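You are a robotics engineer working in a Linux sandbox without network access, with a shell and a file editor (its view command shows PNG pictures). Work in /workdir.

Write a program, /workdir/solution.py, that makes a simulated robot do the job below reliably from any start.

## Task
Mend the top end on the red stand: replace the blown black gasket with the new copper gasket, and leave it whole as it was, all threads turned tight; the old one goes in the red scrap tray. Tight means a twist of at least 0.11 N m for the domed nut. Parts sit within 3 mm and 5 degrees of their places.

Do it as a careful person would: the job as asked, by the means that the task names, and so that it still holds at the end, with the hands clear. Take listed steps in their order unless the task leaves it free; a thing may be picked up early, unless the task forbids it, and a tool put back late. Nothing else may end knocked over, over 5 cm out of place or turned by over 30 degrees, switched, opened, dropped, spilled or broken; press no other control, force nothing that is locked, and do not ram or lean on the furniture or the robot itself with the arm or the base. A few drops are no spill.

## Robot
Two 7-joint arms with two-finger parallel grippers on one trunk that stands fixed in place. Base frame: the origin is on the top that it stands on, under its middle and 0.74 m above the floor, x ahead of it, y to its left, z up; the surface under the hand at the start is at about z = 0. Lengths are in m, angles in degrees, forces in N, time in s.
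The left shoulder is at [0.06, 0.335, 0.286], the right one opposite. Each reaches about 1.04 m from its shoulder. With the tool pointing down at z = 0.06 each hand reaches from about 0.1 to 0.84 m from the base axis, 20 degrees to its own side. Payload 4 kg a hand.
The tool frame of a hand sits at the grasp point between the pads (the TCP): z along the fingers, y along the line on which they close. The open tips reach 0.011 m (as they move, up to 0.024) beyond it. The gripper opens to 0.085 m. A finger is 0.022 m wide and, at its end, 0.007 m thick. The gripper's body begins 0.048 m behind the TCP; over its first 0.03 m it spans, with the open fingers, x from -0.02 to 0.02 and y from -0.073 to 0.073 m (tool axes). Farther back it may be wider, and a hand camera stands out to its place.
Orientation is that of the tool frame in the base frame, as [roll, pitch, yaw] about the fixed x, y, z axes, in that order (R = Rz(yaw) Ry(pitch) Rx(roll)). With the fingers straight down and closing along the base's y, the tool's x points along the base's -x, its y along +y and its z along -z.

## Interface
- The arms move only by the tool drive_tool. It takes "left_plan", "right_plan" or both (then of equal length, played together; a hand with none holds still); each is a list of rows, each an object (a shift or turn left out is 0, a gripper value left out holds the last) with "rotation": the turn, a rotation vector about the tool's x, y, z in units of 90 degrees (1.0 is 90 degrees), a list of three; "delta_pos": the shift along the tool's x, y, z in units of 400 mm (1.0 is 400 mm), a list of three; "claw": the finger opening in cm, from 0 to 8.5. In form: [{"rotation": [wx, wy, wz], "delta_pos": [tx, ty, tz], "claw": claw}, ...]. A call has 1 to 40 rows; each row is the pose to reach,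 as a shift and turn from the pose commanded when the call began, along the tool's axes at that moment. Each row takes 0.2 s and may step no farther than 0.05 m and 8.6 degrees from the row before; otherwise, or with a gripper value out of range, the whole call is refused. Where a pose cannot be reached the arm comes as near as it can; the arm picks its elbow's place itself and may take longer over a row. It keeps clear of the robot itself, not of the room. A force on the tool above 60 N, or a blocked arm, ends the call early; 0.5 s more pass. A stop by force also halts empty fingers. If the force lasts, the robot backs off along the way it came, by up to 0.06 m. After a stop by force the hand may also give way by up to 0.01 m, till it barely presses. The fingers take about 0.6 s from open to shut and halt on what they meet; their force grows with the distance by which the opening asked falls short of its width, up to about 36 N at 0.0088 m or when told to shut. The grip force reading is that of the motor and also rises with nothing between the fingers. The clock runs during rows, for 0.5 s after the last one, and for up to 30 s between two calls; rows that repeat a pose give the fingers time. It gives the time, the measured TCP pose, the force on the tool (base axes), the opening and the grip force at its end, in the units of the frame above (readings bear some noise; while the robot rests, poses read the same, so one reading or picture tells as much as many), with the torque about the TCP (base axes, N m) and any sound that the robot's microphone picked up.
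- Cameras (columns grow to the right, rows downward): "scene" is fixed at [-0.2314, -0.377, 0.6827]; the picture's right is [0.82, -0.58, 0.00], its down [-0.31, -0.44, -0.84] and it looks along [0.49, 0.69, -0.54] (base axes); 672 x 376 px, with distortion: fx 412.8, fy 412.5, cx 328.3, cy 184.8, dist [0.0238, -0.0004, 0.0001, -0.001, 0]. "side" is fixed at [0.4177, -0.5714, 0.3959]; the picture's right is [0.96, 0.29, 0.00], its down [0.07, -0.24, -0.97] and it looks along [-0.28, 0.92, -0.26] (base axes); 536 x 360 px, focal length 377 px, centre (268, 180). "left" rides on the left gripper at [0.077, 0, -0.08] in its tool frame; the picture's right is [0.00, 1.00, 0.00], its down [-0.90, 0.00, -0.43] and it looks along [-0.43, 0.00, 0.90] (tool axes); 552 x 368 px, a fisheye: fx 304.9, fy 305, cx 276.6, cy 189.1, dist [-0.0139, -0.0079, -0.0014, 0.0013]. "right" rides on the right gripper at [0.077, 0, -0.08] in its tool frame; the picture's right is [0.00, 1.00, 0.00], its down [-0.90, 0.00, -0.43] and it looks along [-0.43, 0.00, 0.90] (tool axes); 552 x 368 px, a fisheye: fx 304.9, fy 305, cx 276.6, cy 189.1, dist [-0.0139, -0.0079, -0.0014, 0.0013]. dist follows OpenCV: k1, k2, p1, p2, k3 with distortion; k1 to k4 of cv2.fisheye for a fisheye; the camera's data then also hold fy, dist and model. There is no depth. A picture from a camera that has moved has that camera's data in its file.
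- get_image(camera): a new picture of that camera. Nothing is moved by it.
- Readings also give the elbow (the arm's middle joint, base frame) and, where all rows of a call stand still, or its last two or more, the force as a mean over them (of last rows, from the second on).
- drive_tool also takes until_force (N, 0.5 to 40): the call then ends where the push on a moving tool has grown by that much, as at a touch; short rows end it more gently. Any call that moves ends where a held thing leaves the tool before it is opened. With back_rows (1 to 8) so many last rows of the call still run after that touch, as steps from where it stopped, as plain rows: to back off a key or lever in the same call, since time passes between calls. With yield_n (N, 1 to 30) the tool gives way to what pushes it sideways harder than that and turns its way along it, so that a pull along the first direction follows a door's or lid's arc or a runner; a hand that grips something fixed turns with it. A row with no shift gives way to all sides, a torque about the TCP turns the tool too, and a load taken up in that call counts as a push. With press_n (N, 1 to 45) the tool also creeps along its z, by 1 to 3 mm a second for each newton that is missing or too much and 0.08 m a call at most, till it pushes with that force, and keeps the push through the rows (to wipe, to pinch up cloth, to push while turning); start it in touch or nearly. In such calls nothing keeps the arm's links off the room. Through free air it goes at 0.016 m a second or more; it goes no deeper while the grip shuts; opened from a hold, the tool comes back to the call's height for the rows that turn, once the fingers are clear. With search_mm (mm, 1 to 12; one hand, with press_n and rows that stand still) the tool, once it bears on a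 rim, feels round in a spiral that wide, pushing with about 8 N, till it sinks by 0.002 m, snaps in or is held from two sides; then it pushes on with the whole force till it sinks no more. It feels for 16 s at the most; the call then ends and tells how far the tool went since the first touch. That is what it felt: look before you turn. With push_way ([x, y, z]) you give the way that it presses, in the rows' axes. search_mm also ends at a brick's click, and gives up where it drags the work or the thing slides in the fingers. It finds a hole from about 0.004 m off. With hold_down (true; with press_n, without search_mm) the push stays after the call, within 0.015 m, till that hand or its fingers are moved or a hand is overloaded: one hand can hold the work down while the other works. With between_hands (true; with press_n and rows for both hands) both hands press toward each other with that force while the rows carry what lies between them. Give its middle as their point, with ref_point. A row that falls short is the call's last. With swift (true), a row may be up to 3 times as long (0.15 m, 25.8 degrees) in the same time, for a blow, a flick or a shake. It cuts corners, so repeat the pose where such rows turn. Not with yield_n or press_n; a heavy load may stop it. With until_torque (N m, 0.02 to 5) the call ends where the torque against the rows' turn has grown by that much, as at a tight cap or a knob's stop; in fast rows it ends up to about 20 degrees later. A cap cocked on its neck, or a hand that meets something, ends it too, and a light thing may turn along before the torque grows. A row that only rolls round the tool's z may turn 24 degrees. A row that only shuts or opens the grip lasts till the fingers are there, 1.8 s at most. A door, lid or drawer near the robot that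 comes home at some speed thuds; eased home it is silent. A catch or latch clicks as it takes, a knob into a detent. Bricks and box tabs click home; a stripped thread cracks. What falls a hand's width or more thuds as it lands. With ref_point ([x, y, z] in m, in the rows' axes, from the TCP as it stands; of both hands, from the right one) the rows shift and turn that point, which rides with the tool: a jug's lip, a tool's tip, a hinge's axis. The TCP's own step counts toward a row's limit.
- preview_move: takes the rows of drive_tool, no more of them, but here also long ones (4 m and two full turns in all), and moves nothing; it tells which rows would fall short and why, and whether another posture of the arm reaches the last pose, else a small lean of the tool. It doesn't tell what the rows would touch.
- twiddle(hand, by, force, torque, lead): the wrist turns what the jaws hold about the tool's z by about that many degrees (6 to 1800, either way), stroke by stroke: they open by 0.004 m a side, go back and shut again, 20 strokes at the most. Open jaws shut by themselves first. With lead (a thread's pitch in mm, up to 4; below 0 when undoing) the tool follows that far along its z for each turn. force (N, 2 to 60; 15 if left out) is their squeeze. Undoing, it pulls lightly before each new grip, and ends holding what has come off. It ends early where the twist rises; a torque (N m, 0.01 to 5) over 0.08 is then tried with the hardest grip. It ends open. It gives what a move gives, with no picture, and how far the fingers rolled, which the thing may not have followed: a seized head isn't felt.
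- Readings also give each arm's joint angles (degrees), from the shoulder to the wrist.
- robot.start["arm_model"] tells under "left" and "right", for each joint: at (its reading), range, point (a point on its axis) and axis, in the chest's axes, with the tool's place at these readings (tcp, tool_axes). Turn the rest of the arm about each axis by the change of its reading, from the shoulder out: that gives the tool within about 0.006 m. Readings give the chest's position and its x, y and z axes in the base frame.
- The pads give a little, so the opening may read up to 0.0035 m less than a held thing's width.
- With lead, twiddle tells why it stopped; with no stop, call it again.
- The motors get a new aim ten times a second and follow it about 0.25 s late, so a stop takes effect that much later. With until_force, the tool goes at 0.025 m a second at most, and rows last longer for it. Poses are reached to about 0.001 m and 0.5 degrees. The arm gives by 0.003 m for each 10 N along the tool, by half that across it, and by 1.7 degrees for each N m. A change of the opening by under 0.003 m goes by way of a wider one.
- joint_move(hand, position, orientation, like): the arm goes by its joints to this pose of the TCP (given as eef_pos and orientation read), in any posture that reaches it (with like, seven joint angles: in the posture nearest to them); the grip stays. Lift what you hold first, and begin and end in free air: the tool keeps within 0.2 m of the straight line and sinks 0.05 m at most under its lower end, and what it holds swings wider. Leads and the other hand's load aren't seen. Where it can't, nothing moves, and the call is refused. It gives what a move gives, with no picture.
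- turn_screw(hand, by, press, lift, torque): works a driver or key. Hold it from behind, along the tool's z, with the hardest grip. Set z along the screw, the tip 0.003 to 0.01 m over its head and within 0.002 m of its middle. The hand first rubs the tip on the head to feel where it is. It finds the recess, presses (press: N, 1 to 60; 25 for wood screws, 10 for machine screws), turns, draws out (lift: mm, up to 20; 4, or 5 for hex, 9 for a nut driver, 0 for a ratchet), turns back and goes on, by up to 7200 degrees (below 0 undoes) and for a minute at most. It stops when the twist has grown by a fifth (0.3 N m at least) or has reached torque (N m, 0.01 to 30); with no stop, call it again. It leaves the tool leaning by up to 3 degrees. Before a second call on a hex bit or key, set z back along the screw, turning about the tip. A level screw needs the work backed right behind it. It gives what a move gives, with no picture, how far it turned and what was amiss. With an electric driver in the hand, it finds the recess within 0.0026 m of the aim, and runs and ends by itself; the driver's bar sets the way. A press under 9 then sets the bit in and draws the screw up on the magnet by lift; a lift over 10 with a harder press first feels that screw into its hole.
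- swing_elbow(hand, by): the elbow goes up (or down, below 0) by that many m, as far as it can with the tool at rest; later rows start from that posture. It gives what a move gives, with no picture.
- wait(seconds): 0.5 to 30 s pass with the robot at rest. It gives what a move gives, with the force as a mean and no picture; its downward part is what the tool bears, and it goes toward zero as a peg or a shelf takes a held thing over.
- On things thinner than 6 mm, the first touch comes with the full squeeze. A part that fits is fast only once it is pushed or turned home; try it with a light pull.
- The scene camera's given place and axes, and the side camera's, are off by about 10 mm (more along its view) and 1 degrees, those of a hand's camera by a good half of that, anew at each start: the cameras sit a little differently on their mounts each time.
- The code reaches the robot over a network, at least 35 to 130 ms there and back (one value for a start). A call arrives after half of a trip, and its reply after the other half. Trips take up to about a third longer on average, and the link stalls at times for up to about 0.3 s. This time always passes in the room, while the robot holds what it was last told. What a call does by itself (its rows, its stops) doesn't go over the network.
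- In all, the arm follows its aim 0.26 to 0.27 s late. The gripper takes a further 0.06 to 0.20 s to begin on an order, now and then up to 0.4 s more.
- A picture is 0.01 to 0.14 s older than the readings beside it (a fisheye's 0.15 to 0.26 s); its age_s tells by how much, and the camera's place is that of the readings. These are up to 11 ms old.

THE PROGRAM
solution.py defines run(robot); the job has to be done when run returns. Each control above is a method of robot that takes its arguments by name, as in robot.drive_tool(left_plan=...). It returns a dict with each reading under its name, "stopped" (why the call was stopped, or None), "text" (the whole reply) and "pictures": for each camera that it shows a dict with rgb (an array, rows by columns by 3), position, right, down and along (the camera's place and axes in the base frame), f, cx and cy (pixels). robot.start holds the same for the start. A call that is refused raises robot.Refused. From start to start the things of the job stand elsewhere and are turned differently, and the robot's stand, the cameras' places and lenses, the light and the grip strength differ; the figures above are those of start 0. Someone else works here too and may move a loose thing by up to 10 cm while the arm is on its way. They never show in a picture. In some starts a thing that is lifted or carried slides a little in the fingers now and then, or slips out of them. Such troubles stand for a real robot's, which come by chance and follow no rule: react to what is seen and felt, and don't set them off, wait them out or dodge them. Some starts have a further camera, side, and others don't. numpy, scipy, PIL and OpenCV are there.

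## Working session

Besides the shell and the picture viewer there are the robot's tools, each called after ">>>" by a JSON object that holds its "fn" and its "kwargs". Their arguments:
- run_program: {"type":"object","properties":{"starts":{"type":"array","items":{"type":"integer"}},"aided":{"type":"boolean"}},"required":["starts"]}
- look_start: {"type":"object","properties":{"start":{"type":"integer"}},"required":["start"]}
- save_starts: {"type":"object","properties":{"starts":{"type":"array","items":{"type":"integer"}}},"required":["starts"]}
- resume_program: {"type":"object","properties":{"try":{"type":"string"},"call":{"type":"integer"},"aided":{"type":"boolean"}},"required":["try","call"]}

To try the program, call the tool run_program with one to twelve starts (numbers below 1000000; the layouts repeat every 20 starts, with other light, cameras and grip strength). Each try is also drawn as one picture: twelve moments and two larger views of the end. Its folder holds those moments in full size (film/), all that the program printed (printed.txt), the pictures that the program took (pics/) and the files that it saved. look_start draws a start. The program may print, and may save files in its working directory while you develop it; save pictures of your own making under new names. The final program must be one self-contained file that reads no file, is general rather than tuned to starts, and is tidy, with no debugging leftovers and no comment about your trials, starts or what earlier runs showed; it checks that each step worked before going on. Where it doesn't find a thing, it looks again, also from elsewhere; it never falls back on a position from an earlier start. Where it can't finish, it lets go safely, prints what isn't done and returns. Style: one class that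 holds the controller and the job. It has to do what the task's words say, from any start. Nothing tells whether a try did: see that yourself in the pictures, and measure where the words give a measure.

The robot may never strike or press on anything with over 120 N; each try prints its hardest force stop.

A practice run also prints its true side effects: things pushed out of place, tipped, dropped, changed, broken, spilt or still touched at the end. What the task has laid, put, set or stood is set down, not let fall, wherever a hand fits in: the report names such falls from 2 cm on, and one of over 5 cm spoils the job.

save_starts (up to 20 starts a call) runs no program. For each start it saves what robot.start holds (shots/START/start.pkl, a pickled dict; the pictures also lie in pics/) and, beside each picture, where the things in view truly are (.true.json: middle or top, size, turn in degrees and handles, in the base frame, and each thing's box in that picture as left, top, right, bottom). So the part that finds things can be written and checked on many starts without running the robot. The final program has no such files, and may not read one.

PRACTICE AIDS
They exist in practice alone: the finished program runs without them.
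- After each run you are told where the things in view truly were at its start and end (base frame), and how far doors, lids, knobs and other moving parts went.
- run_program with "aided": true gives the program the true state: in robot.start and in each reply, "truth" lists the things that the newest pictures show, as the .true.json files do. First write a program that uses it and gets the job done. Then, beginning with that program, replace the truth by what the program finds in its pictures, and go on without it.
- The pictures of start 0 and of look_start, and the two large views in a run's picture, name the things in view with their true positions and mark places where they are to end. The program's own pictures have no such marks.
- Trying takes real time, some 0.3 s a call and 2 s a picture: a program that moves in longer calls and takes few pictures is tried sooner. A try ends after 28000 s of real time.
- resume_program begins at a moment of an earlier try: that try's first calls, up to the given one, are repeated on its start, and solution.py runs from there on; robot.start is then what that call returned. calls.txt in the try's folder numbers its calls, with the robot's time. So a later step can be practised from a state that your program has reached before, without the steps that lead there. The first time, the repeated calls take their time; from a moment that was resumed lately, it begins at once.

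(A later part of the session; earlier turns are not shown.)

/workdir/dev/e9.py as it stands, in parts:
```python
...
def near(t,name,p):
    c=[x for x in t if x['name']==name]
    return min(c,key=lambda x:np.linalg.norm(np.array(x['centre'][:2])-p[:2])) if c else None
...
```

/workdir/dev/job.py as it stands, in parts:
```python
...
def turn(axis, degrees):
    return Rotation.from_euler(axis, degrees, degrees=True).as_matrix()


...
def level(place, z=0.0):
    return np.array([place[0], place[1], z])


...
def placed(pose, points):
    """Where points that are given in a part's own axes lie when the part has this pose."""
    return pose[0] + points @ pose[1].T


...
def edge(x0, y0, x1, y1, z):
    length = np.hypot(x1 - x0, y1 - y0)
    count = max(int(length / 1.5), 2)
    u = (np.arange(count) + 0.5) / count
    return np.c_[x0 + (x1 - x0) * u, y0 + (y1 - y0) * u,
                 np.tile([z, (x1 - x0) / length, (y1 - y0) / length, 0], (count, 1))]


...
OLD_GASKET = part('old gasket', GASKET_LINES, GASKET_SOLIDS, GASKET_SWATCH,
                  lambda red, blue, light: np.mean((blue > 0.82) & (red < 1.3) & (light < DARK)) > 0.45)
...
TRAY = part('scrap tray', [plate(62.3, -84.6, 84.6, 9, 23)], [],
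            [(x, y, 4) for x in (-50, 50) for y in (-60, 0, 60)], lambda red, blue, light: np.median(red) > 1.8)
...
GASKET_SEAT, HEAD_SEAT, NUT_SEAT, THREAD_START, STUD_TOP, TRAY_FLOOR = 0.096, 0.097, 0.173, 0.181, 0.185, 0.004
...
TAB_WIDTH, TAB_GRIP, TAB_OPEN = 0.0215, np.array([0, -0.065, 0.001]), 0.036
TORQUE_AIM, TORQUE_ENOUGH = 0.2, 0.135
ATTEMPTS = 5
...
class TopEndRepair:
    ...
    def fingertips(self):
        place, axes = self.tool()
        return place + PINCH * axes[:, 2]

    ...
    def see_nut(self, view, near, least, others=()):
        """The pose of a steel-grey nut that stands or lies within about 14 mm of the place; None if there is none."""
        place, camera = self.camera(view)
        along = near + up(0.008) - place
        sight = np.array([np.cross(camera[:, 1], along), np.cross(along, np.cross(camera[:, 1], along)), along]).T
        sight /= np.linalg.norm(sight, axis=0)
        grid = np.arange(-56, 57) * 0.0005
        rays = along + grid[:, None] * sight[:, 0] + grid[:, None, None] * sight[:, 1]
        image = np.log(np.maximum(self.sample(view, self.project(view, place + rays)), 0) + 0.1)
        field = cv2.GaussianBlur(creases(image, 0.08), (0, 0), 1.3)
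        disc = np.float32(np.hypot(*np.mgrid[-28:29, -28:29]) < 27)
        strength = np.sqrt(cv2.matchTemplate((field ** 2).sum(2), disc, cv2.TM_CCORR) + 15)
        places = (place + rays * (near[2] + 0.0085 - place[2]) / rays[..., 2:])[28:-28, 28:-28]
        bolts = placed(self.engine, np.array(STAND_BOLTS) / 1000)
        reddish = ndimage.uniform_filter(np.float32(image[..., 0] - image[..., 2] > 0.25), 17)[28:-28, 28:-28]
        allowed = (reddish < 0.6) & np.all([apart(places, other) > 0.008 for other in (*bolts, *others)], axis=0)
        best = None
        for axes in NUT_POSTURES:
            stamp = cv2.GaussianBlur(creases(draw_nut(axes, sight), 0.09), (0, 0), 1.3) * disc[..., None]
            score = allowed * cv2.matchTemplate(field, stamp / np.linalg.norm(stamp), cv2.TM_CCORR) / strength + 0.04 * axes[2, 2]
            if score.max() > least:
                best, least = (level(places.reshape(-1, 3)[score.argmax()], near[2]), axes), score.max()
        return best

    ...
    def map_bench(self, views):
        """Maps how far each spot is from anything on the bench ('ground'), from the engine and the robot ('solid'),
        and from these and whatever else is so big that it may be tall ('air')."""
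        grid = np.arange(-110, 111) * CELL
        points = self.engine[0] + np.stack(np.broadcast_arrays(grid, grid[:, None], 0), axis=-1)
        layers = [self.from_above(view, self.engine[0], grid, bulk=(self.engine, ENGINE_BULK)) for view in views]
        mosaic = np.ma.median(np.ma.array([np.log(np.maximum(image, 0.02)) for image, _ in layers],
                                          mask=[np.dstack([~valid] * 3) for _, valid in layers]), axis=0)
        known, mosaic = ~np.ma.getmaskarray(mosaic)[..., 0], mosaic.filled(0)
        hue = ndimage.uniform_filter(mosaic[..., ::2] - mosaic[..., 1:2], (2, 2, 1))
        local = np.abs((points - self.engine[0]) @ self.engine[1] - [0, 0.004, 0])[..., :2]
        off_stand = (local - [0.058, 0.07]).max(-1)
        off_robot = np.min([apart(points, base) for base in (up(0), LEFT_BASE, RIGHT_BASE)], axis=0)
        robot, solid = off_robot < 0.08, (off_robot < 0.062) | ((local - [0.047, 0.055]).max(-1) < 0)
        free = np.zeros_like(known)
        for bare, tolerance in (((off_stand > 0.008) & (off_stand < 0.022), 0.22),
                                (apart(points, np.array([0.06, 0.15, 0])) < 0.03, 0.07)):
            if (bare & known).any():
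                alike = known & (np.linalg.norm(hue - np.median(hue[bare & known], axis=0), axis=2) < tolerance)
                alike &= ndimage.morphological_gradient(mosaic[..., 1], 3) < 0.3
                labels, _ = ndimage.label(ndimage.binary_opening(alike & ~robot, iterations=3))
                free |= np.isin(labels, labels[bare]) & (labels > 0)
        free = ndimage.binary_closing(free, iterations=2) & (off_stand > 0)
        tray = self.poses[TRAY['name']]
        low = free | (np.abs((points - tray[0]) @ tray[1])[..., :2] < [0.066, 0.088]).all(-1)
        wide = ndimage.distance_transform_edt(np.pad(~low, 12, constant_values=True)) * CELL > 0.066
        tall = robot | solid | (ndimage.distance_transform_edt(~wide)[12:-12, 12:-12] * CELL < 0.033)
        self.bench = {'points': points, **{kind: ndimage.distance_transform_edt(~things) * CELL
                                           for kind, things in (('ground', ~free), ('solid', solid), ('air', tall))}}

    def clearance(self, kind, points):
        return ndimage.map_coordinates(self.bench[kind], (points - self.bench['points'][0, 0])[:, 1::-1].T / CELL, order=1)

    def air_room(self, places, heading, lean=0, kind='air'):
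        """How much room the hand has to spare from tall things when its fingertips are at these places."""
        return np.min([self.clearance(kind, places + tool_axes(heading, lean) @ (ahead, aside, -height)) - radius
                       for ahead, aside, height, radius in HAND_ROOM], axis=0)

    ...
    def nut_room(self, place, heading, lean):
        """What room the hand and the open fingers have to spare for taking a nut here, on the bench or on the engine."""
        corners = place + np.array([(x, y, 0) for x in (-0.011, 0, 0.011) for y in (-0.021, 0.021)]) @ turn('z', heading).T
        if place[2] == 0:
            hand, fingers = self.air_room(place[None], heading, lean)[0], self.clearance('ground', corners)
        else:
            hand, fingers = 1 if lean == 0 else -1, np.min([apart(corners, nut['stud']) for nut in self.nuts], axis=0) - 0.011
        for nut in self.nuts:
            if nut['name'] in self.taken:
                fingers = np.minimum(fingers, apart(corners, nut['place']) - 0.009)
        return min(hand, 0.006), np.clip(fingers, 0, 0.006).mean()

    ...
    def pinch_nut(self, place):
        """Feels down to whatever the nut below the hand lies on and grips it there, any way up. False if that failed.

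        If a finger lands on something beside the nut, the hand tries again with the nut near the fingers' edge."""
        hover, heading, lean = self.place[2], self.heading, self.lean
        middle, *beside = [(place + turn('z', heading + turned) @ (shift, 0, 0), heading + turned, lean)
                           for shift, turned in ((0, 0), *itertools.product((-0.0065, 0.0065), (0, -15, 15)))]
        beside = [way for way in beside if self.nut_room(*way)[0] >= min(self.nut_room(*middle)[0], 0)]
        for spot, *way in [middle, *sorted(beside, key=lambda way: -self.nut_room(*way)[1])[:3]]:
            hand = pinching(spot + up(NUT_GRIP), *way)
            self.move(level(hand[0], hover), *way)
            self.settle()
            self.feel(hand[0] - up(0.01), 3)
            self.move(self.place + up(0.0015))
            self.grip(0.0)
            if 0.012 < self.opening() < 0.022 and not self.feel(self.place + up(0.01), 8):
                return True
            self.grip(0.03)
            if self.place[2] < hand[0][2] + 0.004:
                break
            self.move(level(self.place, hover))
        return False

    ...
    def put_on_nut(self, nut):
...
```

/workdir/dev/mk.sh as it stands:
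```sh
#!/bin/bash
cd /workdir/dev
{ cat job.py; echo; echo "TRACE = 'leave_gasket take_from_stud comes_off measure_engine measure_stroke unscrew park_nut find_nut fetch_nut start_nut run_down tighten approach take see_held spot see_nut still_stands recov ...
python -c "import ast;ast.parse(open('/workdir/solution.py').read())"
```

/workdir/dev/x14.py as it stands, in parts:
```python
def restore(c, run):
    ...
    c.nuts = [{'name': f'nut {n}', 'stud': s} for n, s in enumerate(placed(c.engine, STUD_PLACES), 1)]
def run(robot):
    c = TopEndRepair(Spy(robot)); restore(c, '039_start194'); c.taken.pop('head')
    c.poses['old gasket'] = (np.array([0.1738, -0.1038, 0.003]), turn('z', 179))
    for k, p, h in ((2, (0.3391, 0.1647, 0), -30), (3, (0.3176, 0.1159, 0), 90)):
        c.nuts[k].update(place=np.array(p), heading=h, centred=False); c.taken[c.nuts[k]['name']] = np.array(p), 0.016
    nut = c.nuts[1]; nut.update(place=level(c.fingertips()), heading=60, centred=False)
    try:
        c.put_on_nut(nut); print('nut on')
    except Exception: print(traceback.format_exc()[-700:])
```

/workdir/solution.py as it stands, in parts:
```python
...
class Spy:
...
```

>>> {"fn": "run_program", "kwargs": {"starts": [108,112,118,119,120,121,122,123,124,125]}}

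```text
start 108: the program ran to its end; ended at 306 s after 167 calls; force stops 0; side effects: head nut is still touched; picture: runs/041_start108/film.png
truly, at the start (base frame, m): new copper gasket middle [0.315, 0.127, 0.021], turned -95.0 degrees; finned cylinder head middle [0.184, 0.259, 0.129], turned -90.0 degrees; camshaft middle [0.185, 0.265, 0.151], turned -90.0 degrees; rocker carrier middle [0.185, 0.255, 0.162], turned -90.0 degrees; domed nut middle [0.161, 0.284, 0.182], turned -90.0 degrees; domed nut middle [0.209, 0.284, 0.182], turned -90.0 degrees; domed nut middle [0.161, 0.226, 0.182], turned -90.0 degrees; domed nut middle [0.209, 0.226, 0.182], turned -90.0 degrees; blown black gasket middle [0.185, 0.245, 0.097], turned -90.0 degrees; scrap tray top [0.172, 0.065, 0.004], turned -90.0 degrees; wooden gasket rest middle [0.317, 0.142, 0.01], turned -95.0 degrees; top end leaflet middle [0.498, 0.257, 0.133], turned -89.0 degrees; ramp plate middle [0.35, -0.1, 0.007], turned -90.0 degrees; steel parts pan middle [0.315, 0.43, 0.008], turned -90.0 degrees; black starter ratchet middle [0.25, -0.1, 0.005], turned -90.0 degrees; red scrap tray middle [0.172, 0.065, 0.012], turned -90.0 degrees
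truly, at the end (base frame, m): new copper gasket middle [0.315, 0.127, 0.021], turned -95.0 degrees; finned cylinder head middle [0.184, 0.259, 0.129], turned -90.0 degrees; camshaft middle [0.185, 0.265, 0.151], turned -90.0 degrees; rocker carrier middle [0.185, 0.255, 0.162], turned -90.0 degrees; domed nut middle [0.161, 0.284, 0.19], turned 175.0 degrees; domed nut middle [0.209, 0.284, 0.182], turned -90.0 degrees; domed nut middle [0.161, 0.226, 0.182], turned -90.0 degrees; domed nut middle [0.209, 0.226, 0.182], turned -90.0 degrees; blown black gasket middle [0.185, 0.245, 0.097], turned -90.0 degrees; scrap tray top [0.172, 0.065, 0.004], turned -90.0 degrees; wooden gasket rest middle [0.317, 0.142, 0.01], turned -95.0 degrees; steel parts pan middle [0.315, 0.43, 0.008], turned -90.0 degrees; red scrap tray middle [0.172, 0.065, 0.012], turned -90.0 degrees; top end leaflet middle [0.498, 0.257, 0.133], turned -89.0 degrees; beige shorts middle [0.037, 0.761, 0.028], its own corners (two of the hem, then the upper outer ends) [[-0.037, 0.753, 0.001], [0.053, 0.854, 0.002], [0.003, 0.811, 0.023], [0.137, 0.8, 0.001]], the middle of its top edge [0.099, 0.815, 0.017], 20% lying open; long steel sleeve middle [0.175, -0.105, 0.02], turned -90.0 degrees
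nut 2 is not where it should be: looking for it.
parked
nut 2 is not where it should be: looking for it.
started

start 112: the program ran to its end; ended at 438 s after 262 calls; force stops 0; side effects: head nut is still touched; picture: runs/041_start112/film.png
truly, at the start (base frame, m): new copper gasket middle [0.32, -0.058, 0.021], turned -105.0 degrees; finned cylinder head middle [0.184, 0.108, 0.129], turned -90.0 degrees; camshaft middle [0.185, 0.115, 0.151], turned -90.0 degrees; rocker carrier middle [0.185, 0.105, 0.162], turned -90.0 degrees; domed nut middle [0.161, 0.134, 0.182], turned -90.0 degrees; domed nut middle [0.209, 0.134, 0.182], turned -90.0 degrees; domed nut middle [0.161, 0.076, 0.182], turned -90.0 degrees; domed nut middle [0.209, 0.076, 0.182], turned -90.0 degrees; blown black gasket middle [0.185, 0.095, 0.097], turned -90.0 degrees; scrap tray top [0.172, -0.085, 0.004], turned -90.0 degrees; top end leaflet middle [0.515, 0.119, 0.133], turned -89.0 degrees; steel parts pan middle [0.315, 0.28, 0.008], turned -90.0 degrees; folded grey shorts middle [0.342, 0.611, 0.024], turned 1.0 degrees; wooden gasket rest middle [0.324, -0.043, 0.01], turned -105.0 degrees
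truly, at the end (base frame, m): new copper gasket middle [0.32, -0.058, 0.021], turned -105.0 degrees; finned cylinder head middle [0.184, 0.108, 0.129], turned -90.0 degrees; camshaft middle [0.185, 0.115, 0.151], turned -90.0 degrees; rocker carrier middle [0.185, 0.105, 0.162], turned -90.0 degrees; domed nut middle [0.161, 0.134, 0.182], turned -90.0 degrees; domed nut middle [0.209, 0.134, 0.182], turned -90.0 degrees; domed nut middle [0.161, 0.076, 0.19], turned -74.0 degrees; domed nut middle [0.209, 0.076, 0.182], turned -90.0 degrees; blown black gasket middle [0.185, 0.095, 0.097], turned -90.0 degrees; scrap tray top [0.172, -0.085, 0.004], turned -90.0 degrees; red scrap tray middle [0.172, -0.085, 0.012], turned -90.0 degrees; wooden gasket rest middle [0.324, -0.043, 0.01], turned -105.0 degrees; steel parts pan middle [0.315, 0.28, 0.008], turned -90.0 degrees; top end leaflet middle [0.515, 0.119, 0.133], turned -89.0 degrees; long steel sleeve middle [0.175, -0.255, 0.02], turned -90.0 degrees; beige shorts middle [0.038, 0.611, 0.028], its own corners (two of the hem, then the upper outer ends) [[-0.037, 0.603, 0.001], [0.053, 0.704, 0.002], [0.003, 0.661, 0.023], [0.137, 0.65, 0.001]], the middle of its top edge [0.099, 0.665, 0.017], 20% lying open
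nut 4 is not where it should be: looking for it.
parked
nut 4 is not where it should be: looking for it.
The nut has slipped out of the fingers.
nut 4 is not where it should be: looking for it.
started

start 118: the program ran to its end; ended at 492 s after 276 calls; force stops 0; side effects: head nut is still touched; picture: runs/041_start118/film.png
truly, at the start (base frame, m): new copper gasket middle [0.306, -0.068, 0.021], turned -86.0 degrees; finned cylinder head middle [0.184, 0.108, 0.129], turned -90.0 degrees; camshaft middle [0.185, 0.115, 0.151], turned -90.0 degrees; rocker carrier middle [0.185, 0.105, 0.162], turned -90.0 degrees; domed nut middle [0.161, 0.134, 0.182], turned -90.0 degrees; domed nut middle [0.209, 0.134, 0.182], turned -90.0 degrees; domed nut middle [0.161, 0.076, 0.182], turned -90.0 degrees; domed nut middle [0.209, 0.076, 0.182], turned -90.0 degrees; blown black gasket middle [0.185, 0.095, 0.097], turned -90.0 degrees; scrap tray top [0.172, -0.085, 0.004], turned -90.0 degrees; top end leaflet middle [0.49, 0.128, 0.133], turned -93.0 degrees; wooden gasket rest middle [0.305, -0.052, 0.01], turned -86.0 degrees; ramp plate middle [0.35, -0.25, 0.007], turned -90.0 degrees
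truly, at the end (base frame, m): new copper gasket middle [0.306, -0.068, 0.021], turned -86.0 degrees; finned cylinder head middle [0.184, 0.109, 0.129], turned -90.0 degrees; camshaft middle [0.185, 0.115, 0.151], turned -90.0 degrees; rocker carrier middle [0.185, 0.105, 0.162], turned -90.0 degrees; domed nut middle [0.161, 0.134, 0.182], turned -90.0 degrees; domed nut middle [0.209, 0.134, 0.182], turned -90.0 degrees; domed nut middle [0.161, 0.076, 0.182], turned -90.0 degrees; domed nut middle [0.209, 0.076, 0.19], turned 100.0 degrees; blown black gasket middle [0.185, 0.095, 0.097], turned -90.0 degrees; scrap tray top [0.172, -0.085, 0.004], turned -90.0 degrees; wooden gasket rest middle [0.305, -0.052, 0.01], turned -86.0 degrees; red scrap tray middle [0.172, -0.085, 0.012], turned -90.0 degrees; top end leaflet middle [0.491, 0.128, 0.133], turned -93.0 degrees; steel parts pan middle [0.315, 0.28, 0.008], turned -90.0 degrees; long steel sleeve middle [0.175, -0.255, 0.02], turned -90.0 degrees; black starter ratchet middle [0.25, -0.25, 0.005], turned -90.0 degrees
nut 1 is not where it should be: looking for it.
parked
nut 1 is not where it should be: looking for it.
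started

start 119: the program ran to its end; ended at 315 s after 180 calls; force stops 0; side effects: head nut is still touched; picture: runs/041_start119/film.png
truly, at the start (base frame, m): new copper gasket middle [0.389, -0.083, 0.021], turned -73.0 degrees; finned cylinder head middle [0.234, 0.108, 0.129], turned -90.0 degrees; camshaft middle [0.235, 0.115, 0.151], turned -90.0 degrees; rocker carrier middle [0.235, 0.105, 0.162], turned -90.0 degrees; domed nut middle [0.211, 0.134, 0.182], turned -90.0 degrees; domed nut middle [0.259, 0.134, 0.182], turned -90.0 degrees; domed nut middle [0.211, 0.076, 0.182], turned -90.0 degrees; domed nut middle [0.259, 0.076, 0.182], turned -90.0 degrees; blown black gasket middle [0.235, 0.095, 0.097], turned -90.0 degrees; scrap tray top [0.222, -0.085, 0.004], turned -90.0 degrees; steel parts pan middle [0.365, 0.28, 0.008], turned -90.0 degrees; top end leaflet middle [0.554, 0.035, 0.133], turned -90.0 degrees; wooden gasket rest middle [0.384, -0.069, 0.01], turned -73.0 degrees; red scrap tray middle [0.222, -0.085, 0.012], turned -90.0 degrees; ramp plate middle [0.4, -0.25, 0.007], turned -90.0 degrees
truly, at the end (base frame, m): new copper gasket middle [0.389, -0.083, 0.021], turned -73.0 degrees; finned cylinder head middle [0.234, 0.108, 0.129], turned -90.0 degrees; camshaft middle [0.235, 0.115, 0.151], turned -90.0 degrees; rocker carrier middle [0.235, 0.105, 0.162], turned -90.0 degrees; domed nut middle [0.211, 0.134, 0.19], turned -78.0 degrees; domed nut middle [0.259, 0.134, 0.182], turned -90.0 degrees; domed nut middle [0.211, 0.076, 0.182], turned -90.0 degrees; domed nut middle [0.259, 0.076, 0.182], turned -90.0 degrees; blown black gasket middle [0.235, 0.095, 0.097], turned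 -90.0 degrees; scrap tray top [0.222, -0.085, 0.004], turned -90.0 degrees; steel parts pan middle [0.365, 0.28, 0.008], turned -90.0 degrees; red scrap tray middle [0.222, -0.085, 0.012], turned -90.0 degrees; wooden gasket rest middle [0.384, -0.069, 0.01], turned -73.0 degrees; top end leaflet middle [0.554, 0.035, 0.133], turned -90.0 degrees; beige shorts middle [0.088, 0.611, 0.028], its own corners (two of the hem, then the upper outer ends) [[0.013, 0.603, 0.001], [0.103, 0.704, 0.002], [0.053, 0.661, 0.023], [0.187, 0.65, 0.001]], the middle of its top edge [0.149, 0.665, 0.017], 20% lying open; long steel sleeve middle [0.225, -0.255, 0.02], turned -90.0 degrees
nut 2 is not where it should be: looking for it.
parked
nut 2 is not where it should be: looking for it.
started

start 120: the program ran to its end; ended at 537 s after 335 calls; force stops 0; side effects: head nut is still touched; picture: runs/041_start120/film.png
truly, at the start (base frame, m): new copper gasket middle [0.328, 0.023, 0.021], turned -78.0 degrees; finned cylinder head middle [0.184, 0.208, 0.129], turned -90.0 degrees; camshaft middle [0.185, 0.215, 0.151], turned -90.0 degrees; rocker carrier middle [0.185, 0.205, 0.162], turned -90.0 degrees; domed nut middle [0.161, 0.234, 0.182], turned -90.0 degrees; domed nut middle [0.209, 0.234, 0.182], turned -90.0 degrees; domed nut middle [0.161, 0.176, 0.182], turned -90.0 degrees; domed nut middle [0.209, 0.176, 0.182], turned -90.0 degrees; blown black gasket middle [0.185, 0.195, 0.097], turned -90.0 degrees; scrap tray top [0.172, 0.015, 0.004], turned -90.0 degrees; top end leaflet middle [0.511, 0.147, 0.133], turned -94.0 degrees; wooden gasket rest middle [0.325, 0.038, 0.01], turned -78.0 degrees; ramp plate middle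 [0.35, -0.15, 0.007], turned -90.0 degrees
truly, at the end (base frame, m): new copper gasket middle [0.328, 0.023, 0.021], turned -78.0 degrees; finned cylinder head middle [0.184, 0.208, 0.129], turned -90.0 degrees; camshaft middle [0.185, 0.215, 0.151], turned -90.0 degrees; rocker carrier middle [0.185, 0.205, 0.162], turned -90.0 degrees; domed nut middle [0.161, 0.234, 0.182], turned -90.0 degrees; domed nut middle [0.209, 0.234, 0.19], turned 104.0 degrees; domed nut middle [0.161, 0.176, 0.182], turned -90.0 degrees; domed nut middle [0.209, 0.176, 0.182], turned -90.0 degrees; blown black gasket middle [0.185, 0.195, 0.097], turned -90.0 degrees; scrap tray top [0.172, 0.015, 0.004], turned -90.0 degrees; steel parts pan middle [0.315, 0.38, 0.008], turned -90.0 degrees; red scrap tray middle [0.172, 0.015, 0.012], turned -90.0 degrees; wooden gasket rest middle [0.325, 0.038, 0.01], turned -78.0 degrees; top end leaflet middle [0.511, 0.147, 0.133], turned -94.0 degrees; beige shorts middle [0.038, 0.711, 0.028], its own corners (two of the hem, then the upper outer ends) [[-0.037, 0.703, 0.001], [0.053, 0.804, 0.002], [0.003, 0.761, 0.023], [0.137, 0.75, 0.001]], the middle of its top edge [0.099, 0.765, 0.017], 20% lying open; long steel sleeve middle [0.175, -0.155, 0.02], turned -90.0 degrees
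nut 3 is not where it should be: looking for it.
parked
nut 3 is not where it should be: looking for it.
started

start 121: the program ran to its end; ended at 247 s after 124 calls; force stops 0; side effects: head nut on the floor; picture: runs/041_start121/film.png
truly, at the start (base frame, m): new copper gasket middle [0.415, -0.07, 0.021], turned -90.0 degrees; finned cylinder head middle [0.284, 0.108, 0.129], turned -90.0 degrees; camshaft middle [0.285, 0.115, 0.151], turned -90.0 degrees; rocker carrier middle [0.285, 0.105, 0.162], turned -90.0 degrees; domed nut middle [0.261, 0.134, 0.182], turned -90.0 degrees; domed nut middle [0.309, 0.134, 0.182], turned -90.0 degrees; domed nut middle [0.261, 0.076, 0.182], turned -90.0 degrees; domed nut middle [0.309, 0.076, 0.182], turned -90.0 degrees; blown black gasket middle [0.285, 0.095, 0.097], turned -90.0 degrees; scrap tray top [0.281, -0.058, 0.004], turned -99.0 degrees; steel parts pan middle [0.415, 0.28, 0.008], turned -90.0 degrees; top end leaflet middle [0.596, 0.035, 0.133], turned -86.0 degrees
truly, at the end (base frame, m): new copper gasket middle [0.415, -0.07, 0.021], turned -90.0 degrees; finned cylinder head middle [0.284, 0.108, 0.129], turned -90.0 degrees; camshaft middle [0.285, 0.115, 0.151], turned -90.0 degrees; rocker carrier middle [0.285, 0.105, 0.162], turned -90.0 degrees; domed nut middle [0.261, 0.134, 0.182], turned -90.0 degrees; domed nut middle [0.309, 0.134, 0.182], turned -90.0 degrees; domed nut middle [-0.327, 0.736, -0.733], turned -131.0 degrees; domed nut middle [0.309, 0.076, 0.182], turned -90.0 degrees; blown black gasket middle [0.285, 0.095, 0.097], turned -90.0 degrees; scrap tray top [0.281, -0.058, 0.004], turned -99.0 degrees; red scrap tray middle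 [0.281, -0.058, 0.012], turned -99.0 degrees; wooden gasket rest middle [0.415, -0.055, 0.01], turned -90.0 degrees; steel parts pan middle [0.415, 0.28, 0.008], turned -90.0 degrees; top end leaflet middle [0.596, 0.035, 0.133], turned -86.0 degrees; long steel sleeve middle [0.275, -0.255, 0.02], turned -90.0 degrees; black starter ratchet middle [0.35, -0.25, 0.005], turned -90.0 degrees
nut 4 is not where it should be: looking for it.
RuntimeError('nut 4 is nowhere to be seen')

start 122: the program ran to its end; ended at 488 s after 350 calls; force stops 0; side effects: none; picture: runs/041_start122/film.png
truly, at the start (base frame, m): new copper gasket middle [0.308, 0.114, 0.021], turned -104.0 degrees; finned cylinder head middle [0.184, 0.209, 0.129], turned -90.0 degrees; camshaft middle [0.185, 0.215, 0.151], turned -90.0 degrees; rocker carrier middle [0.185, 0.205, 0.162], turned -90.0 degrees; domed nut middle [0.161, 0.234, 0.182], turned -90.0 degrees; domed nut middle [0.209, 0.234, 0.182], turned -90.0 degrees; domed nut middle [0.161, 0.176, 0.182], turned -90.0 degrees; domed nut middle [0.209, 0.176, 0.182], turned -90.0 degrees; blown black gasket middle [0.185, 0.195, 0.097], turned -90.0 degrees; scrap tray top [0.172, 0.015, 0.004], turned -90.0 degrees; top end leaflet middle [0.502, 0.215, 0.133], turned -95.0 degrees; wooden gasket rest middle [0.312, 0.129, 0.01], turned -104.0 degrees; red scrap tray middle [0.172, 0.015, 0.012], turned -90.0 degrees; steel parts pan middle [0.315, 0.38, 0.008], turned -90.0 degrees; ramp plate middle [0.35, -0.15, 0.007], turned -90.0 degrees; black starter ratchet middle [0.25, -0.15, 0.005], turned -90.0 degrees
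truly, at the end (base frame, m): new copper gasket middle [0.308, 0.114, 0.021], turned -104.0 degrees; finned cylinder head middle [0.184, 0.209, 0.129], turned -90.0 degrees; camshaft middle [0.185, 0.215, 0.151], turned -90.0 degrees; rocker carrier middle [0.185, 0.205, 0.162], turned -90.0 degrees; domed nut middle [0.161, 0.234, 0.182], turned -90.0 degrees; domed nut middle [0.209, 0.234, 0.182], turned -90.0 degrees; domed nut middle [0.22, 0.076, 0.013], turned -155.0 degrees; domed nut middle [0.209, 0.176, 0.182], turned -90.0 degrees; blown black gasket middle [0.185, 0.195, 0.097], turned -90.0 degrees; scrap tray top [0.172, 0.015, 0.004], turned -90.0 degrees; wooden gasket rest middle [0.312, 0.129, 0.01], turned -104.0 degrees; red scrap tray middle [0.172, 0.015, 0.012], turned -90.0 degrees; steel parts pan middle [0.315, 0.38, 0.008], turned -90.0 degrees; top end leaflet middle [0.502, 0.215, 0.133], turned -95.0 degrees; long steel sleeve middle [0.175, -0.155, 0.02], turned -90.0 degrees; black starter ratchet middle [0.25, -0.15, 0.005], turned -90.0 degrees
nut 4 is not where it should be: looking for it.
parked
nut 4 is not where it should be: looking for it.
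RuntimeError('nut 4 is nowhere to be seen')

start 123: the program ran to its end; ended at 244 s after 122 calls; force stops 0; side effects: head nut on the floor; picture: runs/041_start123/film.png
truly, at the start (base frame, m): new copper gasket middle [0.423, 0.018, 0.021], turned -80.0 degrees; finned cylinder head middle [0.284, 0.108, 0.129], turned -90.0 degrees; camshaft middle [0.285, 0.115, 0.151], turned -90.0 degrees; rocker carrier middle [0.285, 0.105, 0.162], turned -90.0 degrees; domed nut middle [0.261, 0.134, 0.182], turned -90.0 degrees; domed nut middle [0.309, 0.134, 0.182], turned -90.0 degrees; domed nut middle [0.261, 0.076, 0.182], turned -90.0 degrees; domed nut middle [0.309, 0.076, 0.182], turned -90.0 degrees; blown black gasket middle [0.285, 0.095, 0.097], turned -90.0 degrees; scrap tray top [0.272, -0.085, 0.004], turned -90.0 degrees; steel parts pan middle [0.415, 0.28, 0.008], turned -90.0 degrees; red scrap tray middle [0.272, -0.085, 0.012], turned -90.0 degrees; wooden gasket rest middle [0.421, 0.034, 0.01], turned -80.0 degrees; long steel sleeve middle [0.275, -0.255, 0.02], turned -90.0 degrees; top end leaflet middle [0.61, 0.064, 0.133], turned -86.0 degrees; black starter ratchet middle [0.35, -0.25, 0.005], turned -90.0 degrees
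truly, at the end (base frame, m): new copper gasket middle [0.423, 0.018, 0.021], turned -80.0 degrees; finned cylinder head middle [0.284, 0.108, 0.129], turned -90.0 degrees; camshaft middle [0.285, 0.115, 0.151], turned -90.0 degrees; rocker carrier middle [0.285, 0.105, 0.162], turned -90.0 degrees; domed nut middle [0.261, 0.134, 0.182], turned -90.0 degrees; domed nut middle [0.309, 0.134, 0.182], turned -90.0 degrees; domed nut middle [-0.718, 0.654, -0.733], turned 56.0 degrees; domed nut middle [0.309, 0.076, 0.182], turned -90.0 degrees; blown black gasket middle [0.285, 0.095, 0.097], turned -90.0 degrees; scrap tray top [0.272, -0.085, 0.004], turned -90.0 degrees; red scrap tray middle [0.272, -0.085, 0.012], turned -90.0 degrees; wooden gasket rest middle [0.421, 0.034, 0.01], turned -80.0 degrees; steel parts pan middle [0.415, 0.28, 0.008], turned -90.0 degrees; top end leaflet middle [0.61, 0.064, 0.133], turned -86.0 degrees; long steel sleeve middle [0.275, -0.255, 0.02], turned -90.0 degrees; black starter ratchet middle [0.35, -0.25, 0.005], turned -90.0 degrees
nut 4 is not where it should be: looking for it.
RuntimeError('nut 4 is nowhere to be seen')

start 124: the program ran to its end; ended at 531 s after 323 calls; force stops 0; side effects: head nut on the floor; picture: runs/041_start124/film.png
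truly, at the start (base frame, m): new copper gasket middle [0.313, -0.055, 0.021], turned -88.0 degrees; finned cylinder head middle [0.184, 0.108, 0.129], turned -90.0 degrees; camshaft middle [0.185, 0.115, 0.151], turned -90.0 degrees; rocker carrier middle [0.185, 0.105, 0.162], turned -90.0 degrees; domed nut middle [0.161, 0.134, 0.182], turned -90.0 degrees; domed nut middle [0.209, 0.134, 0.182], turned -90.0 degrees; domed nut middle [0.161, 0.076, 0.182], turned -90.0 degrees; domed nut middle [0.209, 0.076, 0.182], turned -90.0 degrees; blown black gasket middle [0.185, 0.095, 0.097], turned -90.0 degrees; scrap tray top [0.172, -0.085, 0.004], turned -90.0 degrees; top end leaflet middle [0.501, 0.054, 0.133], turned -85.0 degrees; steel parts pan middle [0.315, 0.28, 0.008], turned -90.0 degrees; wooden gasket rest middle [0.313, -0.039, 0.01], turned -88.0 degrees
truly, at the end (base frame, m): new copper gasket middle [0.313, -0.055, 0.021], turned -88.0 degrees; finned cylinder head middle [0.184, 0.109, 0.129], turned -90.0 degrees; camshaft middle [0.185, 0.115, 0.151], turned -90.0 degrees; rocker carrier middle [0.185, 0.105, 0.162], turned -90.0 degrees; domed nut middle [0.161, 0.134, 0.182], turned -90.0 degrees; domed nut middle [0.209, 0.134, 0.182], turned -90.0 degrees; domed nut middle [0.161, 0.076, 0.182], turned -90.0 degrees; domed nut middle [0.202, 0.372, -0.733], turned 24.0 degrees; blown black gasket middle [0.185, 0.095, 0.097], turned -90.0 degrees; scrap tray top [0.172, -0.085, 0.004], turned -90.0 degrees; wooden gasket rest middle [0.313, -0.039, 0.01], turned -88.0 degrees; red scrap tray middle [0.172, -0.085, 0.012], turned -90.0 degrees; steel parts pan middle [0.315, 0.28, 0.008], turned -90.0 degrees; top end leaflet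 middle [0.501, 0.054, 0.133], turned -85.0 degrees; long steel sleeve middle [0.175, -0.255, 0.02], turned -90.0 degrees; black starter ratchet middle [0.25, -0.25, 0.005], turned -90.0 degrees
nut 1 is not where it should be: looking for it.
parked
nut 1 is not where it should be: looking for it.
RuntimeError('nut 1 is nowhere to be seen')

start 125: the program ran to its end; ended at 225 s after 112 calls; force stops 0; side effects: none; picture: runs/041_start125/film.png
truly, at the start (base frame, m): new copper gasket middle [0.326, 0.077, 0.021], turned -89.0 degrees; finned cylinder head middle [0.184, 0.208, 0.129], turned -90.0 degrees; camshaft middle [0.185, 0.215, 0.151], turned -90.0 degrees; rocker carrier middle [0.185, 0.205, 0.162], turned -90.0 degrees; domed nut middle [0.161, 0.234, 0.182], turned -90.0 degrees; domed nut middle [0.209, 0.234, 0.182], turned -90.0 degrees; domed nut middle [0.161, 0.176, 0.182], turned -90.0 degrees; domed nut middle [0.209, 0.176, 0.182], turned -90.0 degrees; blown black gasket middle [0.185, 0.195, 0.097], turned -90.0 degrees; scrap tray top [0.172, 0.015, 0.004], turned -90.0 degrees; top end leaflet middle [0.514, 0.249, 0.133], turned -86.0 degrees; wooden gasket rest middle [0.325, 0.092, 0.01], turned -89.0 degrees; steel parts pan middle [0.315, 0.38, 0.008], turned -90.0 degrees; ramp plate middle [0.35, -0.15, 0.007], turned -90.0 degrees
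truly, at the end (base frame, m): new copper gasket middle [0.326, 0.077, 0.021], turned -89.0 degrees; finned cylinder head middle [0.184, 0.209, 0.129], turned -90.0 degrees; camshaft middle [0.185, 0.215, 0.151], turned -90.0 degrees; rocker carrier middle [0.185, 0.205, 0.162], turned -90.0 degrees; domed nut middle [0.161, 0.234, 0.182], turned -90.0 degrees; domed nut middle [0.209, 0.234, 0.182], turned -90.0 degrees; domed nut middle [0.161, 0.176, 0.182], turned -90.0 degrees; domed nut middle [0.273, -0.27, 0.007], turned 179.0 degrees; blown black gasket middle [0.185, 0.195, 0.097], turned -90.0 degrees; scrap tray top [0.172, 0.015, 0.004], turned -90.0 degrees; wooden gasket rest middle [0.325, 0.092, 0.01], turned -89.0 degrees; red scrap tray middle [0.172, 0.015, 0.012], turned -90.0 degrees; steel parts pan middle [0.315, 0.38, 0.008], turned -90.0 degrees; top end leaflet middle [0.514, 0.249, 0.133], turned -86.0 degrees; long steel sleeve middle [0.175, -0.155, 0.02], turned -90.0 degrees; black starter ratchet middle [0.25, -0.15, 0.005], turned -90.0 degrees
nut 1 is not where it should be: looking for it.
RuntimeError('nut 1 is nowhere to be seen')
```

```bash
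cd /workdir; cp dev/job.py solution.py; awk '/DROP/{n++} n>=2' runs/041_start122/log.txt | grep -E "^  =|DROP|PIC.*find_nut|feel<pinch|grip<pinch" | cut -c1-190 | head -80; grep DROP runs/041_start12[1345]/log.txt
```

```text
DROP 15 29 [216.2,84.1,239.7] engine [184.9,206.0,0.0]
  = measure_stroke(nut 4) -> False stud=[161.0,176.8,0.0] low=-71.275 high=228.725 place=[279.7,-21.8,0.0] centred=False heading=60.000
  = start_nut(nut 4) -> False 
  = hover_over_nut(([216.2,84.1,27.5] -30.000 0)) -> True 
   PIC 9 recover_nut.find_nut
  = see_nut([216.2,84.1,0.0] 0.400 ([209.0,177.1,0.0] [160.7,234.8,0.0] [208.7,235.1,0.0] [161.0,176.8,0.0])) -> [216.5,77.2,0.0]/[0.0,0.0,45.0] 
  = find_nut(nut 4 ()) -> [216.5,77.2,0.0]/[0.0,0.0,45.0] 
#104 209.9 feel<pinch_nut n17 [216.0,77.4,47.5] h-30.3 F[-0.4,-0.5,0.4] M[0.03,0.02,-0.03] o30.0 g0.1 {'until_force': 3} STOP stopped in row 10 (right hand): the force on the tool changed by
#106 212.3 grip<pinch_nut n2 [216.3,77.3,48.5] h-30.3 F[0.1,0.1,-0.7] M[0.02,-0.05,-0.03] o0.0 g17.4    J[66.1,38.1,-4.1,107.6,4.7,34.5,-103.5]
#107 213.7 grip<pinch_nut n2 [216.3,77.3,48.4] h-30.3 F[-0.4,-0.3,-0.1] M[0.02,0.01,0.01] o30.0 g0.2    J[66.1,38.1,-4.1,107.6,4.7,34.5,-103.5]
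#110 219.0 feel<pinch_nut n17 [220.8,73.0,47.5] h-45.0 F[-1.2,-0.9,1.7] M[-0.04,0.01,0.02] o30.0 g0.1 {'until_force': 3} STOP stopped in row 10 (right hand): the force on the tool changed by
#112 221.5 grip<pinch_nut n2 [220.5,72.8,48.7] h-45.0 F[0.2,-0.9,-0.3] M[-0.03,-0.01,0.02] o0.0 g17.6    J[68.2,37.8,0.0,108.1,0.1,34.1,-113.2]
#113 222.9 grip<pinch_nut n2 [220.5,72.8,48.6] h-45.0 F[-0.8,1.0,-0.5] M[-0.02,0.0,0.0] o30.1 g0.0    J[68.2,37.8,0.0,108.1,0.1,34.1,-113.2]
#117 229.0 feel<pinch_nut n17 [211.9,81.4,47.5] h-45.0 F[-1.1,-1.4,1.2] M[-0.02,0.01,0.0] o29.8 g0.0 {'until_force': 3} STOP stopped in row 10 (right hand): the force on the tool changed by 
#119 231.3 grip<pinch_nut n2 [212.4,81.8,48.4] h-45.0 F[0.0,0.3,0.2] M[-0.04,0.02,-0.04] o0.0 g17.5    J[69.9,38.2,0.5,107.1,-0.4,34.7,-114.1]
#120 232.5 grip<pinch_nut n2 [212.4,81.8,48.4] h-45.0 F[-0.8,-0.2,-0.2] M[0.01,0.03,0.02] o30.1 g0.1    J[69.9,38.2,0.5,107.1,-0.4,34.7,-114.1]
#125 239.4 feel<pinch_nut n17 [222.2,75.8,47.5] h-29.7 F[-0.5,-0.5,-0.5] M[0.0,-0.02,0.01] o30.1 g0.0 {'until_force': 3} STOP stopped in row 10 (right hand): the force on the tool changed by
#127 241.7 grip<pinch_nut n2 [222.1,75.2,48.8] h-29.7 F[0.0,-0.1,-0.4] M[0.03,-0.02,0.03] o0.3 g17.6    J[65.6,38.1,-3.3,107.5,2.9,34.5,-100.2]
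#128 243.1 grip<pinch_nut n2 [222.0,75.2,48.8] h-29.7 F[0.4,0.8,0.1] M[0.02,0.01,0.0] o29.8 g0.0    J[65.6,38.1,-3.3,107.5,2.9,34.5,-100.2]
  = pinch_nut([216.5,77.2,0.0]) -> False 
  = hover_over_nut(([218.9,83.0,27.5] 210.000 0)) -> True 
   PIC 16 recover_nut.find_nut
  = see_nut([218.9,83.0,0.0] 0.400 ([209.0,177.1,0.0] [160.7,234.8,0.0] [208.7,235.1,0.0] [161.0,176.8,0.0])) -> [222.9,77.8,0.0]/[0.0,0.0,0.0] 
  = find_nut(nut 4 (([216.5,77.2,0.0] -30.000))) -> [222.9,77.8,0.0]/[0.0,0.0,0.0] 
#163 296.6 feel<pinch_nut n17 [222.6,78.8,47.4] h-150.0 F[-1.1,0.1,1.2] M[0.04,0.01,0.0] o29.5 g0.0 {'until_force': 3} STOP stopped in row 10 (right hand): the force on the tool changed by a
#165 298.9 grip<pinch_nut n2 [222.5,78.7,48.7] h-150.0 F[0.4,0.1,0.1] M[-0.01,-0.03,0.01] o0.2 g17.8    J[41.1,46.9,-42.4,105.7,44.1,45.5,102.6]
#166 300.3 grip<pinch_nut n2 [222.6,78.6,49.7] h-150.0 F[-0.3,-1.2,-0.1] M[-0.01,-0.01,0.0] o30.1 g0.0    J[41.1,46.8,-42.5,105.7,44.0,45.6,102.7]
#169 305.6 feel<pinch_nut n17 [227.9,83.0,47.7] h-134.8 F[0.1,0.0,1.4] M[0.01,0.03,0.0] o30.1 g0.1 {'until_force': 3} STOP stopped in row 10 (right hand): the force on the tool changed by as
#171 307.7 grip<pinch_nut n2 [228.0,82.9,48.2] h-134.9 F[0.5,0.3,0.2] M[-0.01,-0.02,-0.01] o0.0 g18.0    J[38.9,49.0,-46.3,104.6,47.5,48.0,115.8]
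#172 308.9 grip<pinch_nut n2 [228.0,82.9,48.2] h-134.9 F[0.0,-0.3,-0.2] M[-0.03,-0.01,0.0] o29.7 g0.0    J[38.9,49.0,-46.3,104.6,47.5,48.0,115.8]
#177 315.6 feel<pinch_nut n17 [228.8,81.3,47.4] h-150.0 F[-0.5,0.2,-0.4] M[-0.02,-0.03,0.01] o29.7 g0.1 {'until_force': 3} STOP stopped in row 10 (right hand): the force on the tool changed 
#179 317.9 grip<pinch_nut n2 [229.0,81.0,48.6] h-150.0 F[-0.6,0.5,1.4] M[-0.03,0.0,-0.03] o0.0 g17.8    J[40.0,47.5,-43.1,104.9,44.1,45.9,103.8]
#180 319.3 grip<pinch_nut n2 [229.0,81.1,48.6] h-150.0 F[0.6,0.2,-0.5] M[0.0,0.0,-0.04] o30.0 g0.1    J[40.0,47.5,-43.1,104.9,44.1,45.9,103.8]
#183 324.4 feel<pinch_nut n17 [229.0,79.3,47.4] h-164.7 F[-1.4,-0.2,0.8] M[0.03,0.03,-0.01] o30.0 g0.0 {'until_force': 3} STOP stopped in row 10 (right hand): the force on the tool changed b
#185 326.7 grip<pinch_nut n2 [229.0,78.8,49.5] h-164.7 F[-1.0,-0.6,0.7] M[-0.03,-0.04,0.01] o0.1 g17.5    J[41.7,45.9,-39.7,105.3,40.9,44.1,91.8]
#186 328.1 grip<pinch_nut n2 [229.0,78.8,49.4] h-164.7 F[0.7,0.4,0.4] M[-0.06,-0.03,0.0] o30.0 g0.1    J[41.7,45.9,-39.7,105.4,40.9,44.1,91.8]
  = pinch_nut([222.9,77.8,0.0]) -> False 
  = hover_over_nut(([218.9,83.0,27.5] -60.000 0)) -> True 
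   PIC 23 recover_nut.find_nut
  = see_nut([218.9,83.0,0.0] 0.400 ([209.0,177.1,0.0] [160.7,234.8,0.0] [208.7,235.1,0.0] [161.0,176.8,0.0])) -> [218.6,78.5,0.0]/[0.0,0.0,0.0] 
  = find_nut(nut 4 (([216.5,77.2,0.0] -30.000) ([222.9,77.8,0.0] 210.000))) -> [218.6,78.5,0.0]/[0.0,0.0,0.0] 
#221 371.7 feel<pinch_nut n17 [217.5,79.5,47.6] h-60.1 F[-0.4,0.4,-0.1] M[0.03,0.04,-0.02] o29.4 g0.0 {'until_force': 3} STOP stopped in row 10 (right hand): the force on the tool changed by
#223 373.9 grip<pinch_nut n2 [218.4,79.0,48.4] h-60.1 F[1.0,0.2,-0.3] M[-0.01,0.0,-0.01] o0.0 g18.3    J[72.6,38.2,6.0,107.2,-6.8,35.2,-122.3]
#224 375.2 grip<pinch_nut n2 [218.3,79.0,48.4] h-60.1 F[1.2,0.0,0.5] M[-0.01,-0.03,-0.01] o30.1 g0.2    J[72.6,38.2,6.0,107.2,-6.8,35.2,-122.3]
#227 380.5 feel<pinch_nut n17 [222.8,73.4,47.5] h-44.9 F[0.1,0.1,0.1] M[-0.01,-0.01,0.02] o30.1 g0.0 {'until_force': 3} STOP stopped in row 10 (right hand): the force on the tool changed by 
#229 382.7 grip<pinch_nut n2 [221.7,74.0,48.5] h-44.9 F[-0.2,0.3,0.5] M[0.01,0.0,0.0] o0.1 g17.7    J[69.7,37.9,2.6,107.7,-3.1,34.7,-110.0]
#230 384.2 grip<pinch_nut n2 [221.7,73.9,48.4] h-44.9 F[-0.5,-0.8,-0.6] M[-0.01,0.04,-0.02] o30.0 g0.1    J[69.7,37.9,2.6,107.7,-3.1,34.7,-110.0]
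#235 390.9 feel<pinch_nut n17 [222.4,73.8,47.4] h-60.1 F[-0.2,-0.8,0.0] M[0.02,-0.01,-0.01] o30.0 g0.0 {'until_force': 3} STOP stopped in row 10 (right hand): the force on the tool changed b
#237 393.2 grip<pinch_nut n2 [222.2,73.8,48.7] h-60.1 F[0.4,-0.3,-0.7] M[-0.02,0.0,-0.01] o0.1 g17.7    J[72.9,37.8,7.1,108.1,-7.5,34.5,-121.2]
#238 394.6 grip<pinch_nut n2 [222.2,73.8,48.7] h-60.1 F[0.1,-0.5,-0.2] M[-0.03,-0.01,0.0] o29.4 g0.1    J[72.9,37.8,7.1,108.1,-7.5,34.5,-121.2]
#243 401.5 feel<pinch_nut n17 [214.3,83.5,47.5] h-45.1 F[0.6,-0.2,0.5] M[0.0,-0.02,0.02] o29.4 g0.0 {'until_force': 3} STOP stopped in row 10 (right hand): the force on the tool changed by a
#245 403.8 grip<pinch_nut n2 [214.6,83.1,49.5] h-45.1 F[0.3,0.6,0.0] M[-0.02,0.0,0.0] o0.0 g17.6    J[72.1,38.2,3.9,106.8,-3.9,35.2,-110.9]
#246 405.2 grip<pinch_nut n2 [214.6,83.1,49.5] h-45.1 F[0.9,-0.5,-0.3] M[0.0,0.0,0.01] o29.9 g0.0    J[72.1,38.2,3.9,106.8,-3.9,35.2,-110.9]
  = pinch_nut([218.6,78.5,0.0]) -> False 
  = find_nut(nut 4 (([216.5,77.2,0.0] -30.000) ([222.9,77.8,0.0] 210.000) ([218.6,78.5,0.0] -60.000))) -> None 
  = measure_stroke(nut 4) -> True stud=[161.0,176.8,0.0] low=-71.275 high=228.725 place=[216.2,84.1,0.0] centred=False heading=60.000
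  = unscrew(nut 4 0.181) -> None 
  = take_from_stud(nut 4 0.181) -> False 
  = recover_nut RAISED RuntimeError('nut 4 is nowhere to be seen')
  = park_nut RAISED RuntimeError('nut 4 is nowhere to be seen')
runs/041_start121/log.txt:DROP 18 33 [227.0,55.5,241.4] engine [286.3,105.3,0.0]
runs/041_start123/log.txt:DROP 16 32 [224.7,55.8,239.3] engine [285.4,103.9,0.0]
runs/041_start124/log.txt:DROP 13 21 [387.3,-53.0,165.5] engine [185.7,105.4,0.0]
runs/041_start124/log.txt:DROP 19 41 [67.4,127.7,238.5] engine [185.7,105.4,0.0]
runs/041_start125/log.txt:DROP 18 32 [272.1,-12.2,240.8] engine [185.7,204.6,0.0]
```

```bash
cd /workdir/dev; cat > p21.py <<'E'
s=open('job.py').read()
def rep(a,b):
    global s
    assert s.count(a)==1,(s.count(a),a)
    s=s.replace(a,b)
rep('''        tray = self.poses[TRAY['name']]
        low = free | (np.abs((points - tray[0]) @ tray[1])[..., :2] < [0.066, 0.088]).all(-1)
''','''        low = free | (self.within_tray(points) > -0.004)
''')
rep('''    def clearance(self, kind, points):
''','''    def within_tray(self, points):
        """How far the points lie inside the tray's rim."""
        place, axes = self.poses[TRAY['name']]
        return (TRAY_RIM - np.abs((points - place) @ axes)[..., :2]).min(-1)

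    def clearance(self, kind, points):
''')
rep('''        tray = self.poses[TRAY['name']]
        outline = (placed(pose, OLD_GASKET['points']) - tray[0]) @ tray[1]
        return bool((np.abs(outline) < [0.061, 0.084, 0.02]).all())
''','''        outline = placed(pose, OLD_GASKET['points'])
        return self.within_tray(outline).min() > 0 and np.abs(outline[:, 2]).max() < 0.02
''')
rep('''TORQUE_AIM, TORQUE_ENOUGH''','''TRAY_RIM = np.array([0.061, 0.084])
TORQUE_AIM, TORQUE_ENOUGH''')
rep('''            hand, fingers = self.air_room(place[None], heading, lean)[0], self.clearance('ground', corners)
''','''            hand = self.air_room(place[None], heading, lean)[0]
            fingers = np.maximum(self.clearance('ground', corners), self.within_tray(corners) - 0.002)
''')
rep('''        places = (place + rays * (near[2] + 0.0085 - place[2]) / rays[..., 2:])[28:-28, 28:-28]
''','''        floor = TRAY_FLOOR if self.within_tray(near) > 0 else near[2]
        places = (place + rays * (floor + 0.0085 - place[2]) / rays[..., 2:])[28:-28, 28:-28]
''')
rep('''        middle, *beside = [(place + turn('z', heading + turned) @ (shift, 0, 0), heading + turned, lean)
                           for shift, turned in ((0, 0), *itertools.product((-0.0065, 0.0065), (0, -15, 15)))]
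''','''        middle = place, heading, lean
        beside = [(place + turn('z', heading + turned) @ (ahead, aside, 0), heading + turned, lean)
                  for turned, aside, ahead in itertools.product((0, -15, 15), (-0.003, 0.003), (-0.006, 0.006))]
''')
rep('''the hand tries again with the nut near the fingers' edge."""''','''the hand tries again a little off the nut's middle."""''')
open('job.py','w').write(s)
E
python p21.py; grep -n -B1 -A3 "DROP 15" ../runs/041_start122/log.txt | cut -c1-150
python - <<'E'
s=open('/workdir/dev/x14.py').read()
s=s[:s.index('def run(robot)')]+'''def run(robot):
    c = TopEndRepair(Spy(robot)); restore(c, '041_start122')
    nut = c.nuts[3]; nut.update(place=level(c.fingertips()), heading=60, centred=False)
    try:
        c.put_on_nut(nut); print('nut on')
    except Exception: print(traceback.format_exc()[-700:])
'''
open('/workdir/dev/x15.py','w').write(s)
E
./mk.sh; cat x15.py >> ../solution.py
```

```text
89-#94 195.0 travel<measure_stroke n17 [216.2,84.1,239.7] h-1.9 F[0.3,0.2,-0.1] M[0.02,-0.04,0.0] o23.4 g0.1   {'heard': 'thud'} J[49.7,24.4,-28.2,91.
90:DROP 15 29 [216.2,84.1,239.7] engine [184.9,206.0,0.0]
91-#95 196.6 travel<measure_stroke n3 [216.2,84.1,239.7] h-1.9 F[0.3,0.1,0.2] M[0.0,0.01,-0.02] o0.0 g17.7    J[49.7,24.4,-28.2,91.6,12.2,67.0,-82.4]
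92-  = measure_stroke(nut 4) -> False stud=[161.0,176.8,0.0] low=-71.275 high=228.725 place=[279.7,-21.8,0.0] centred=False heading=60.000
93-  = start_nut(nut 4) -> False 
```

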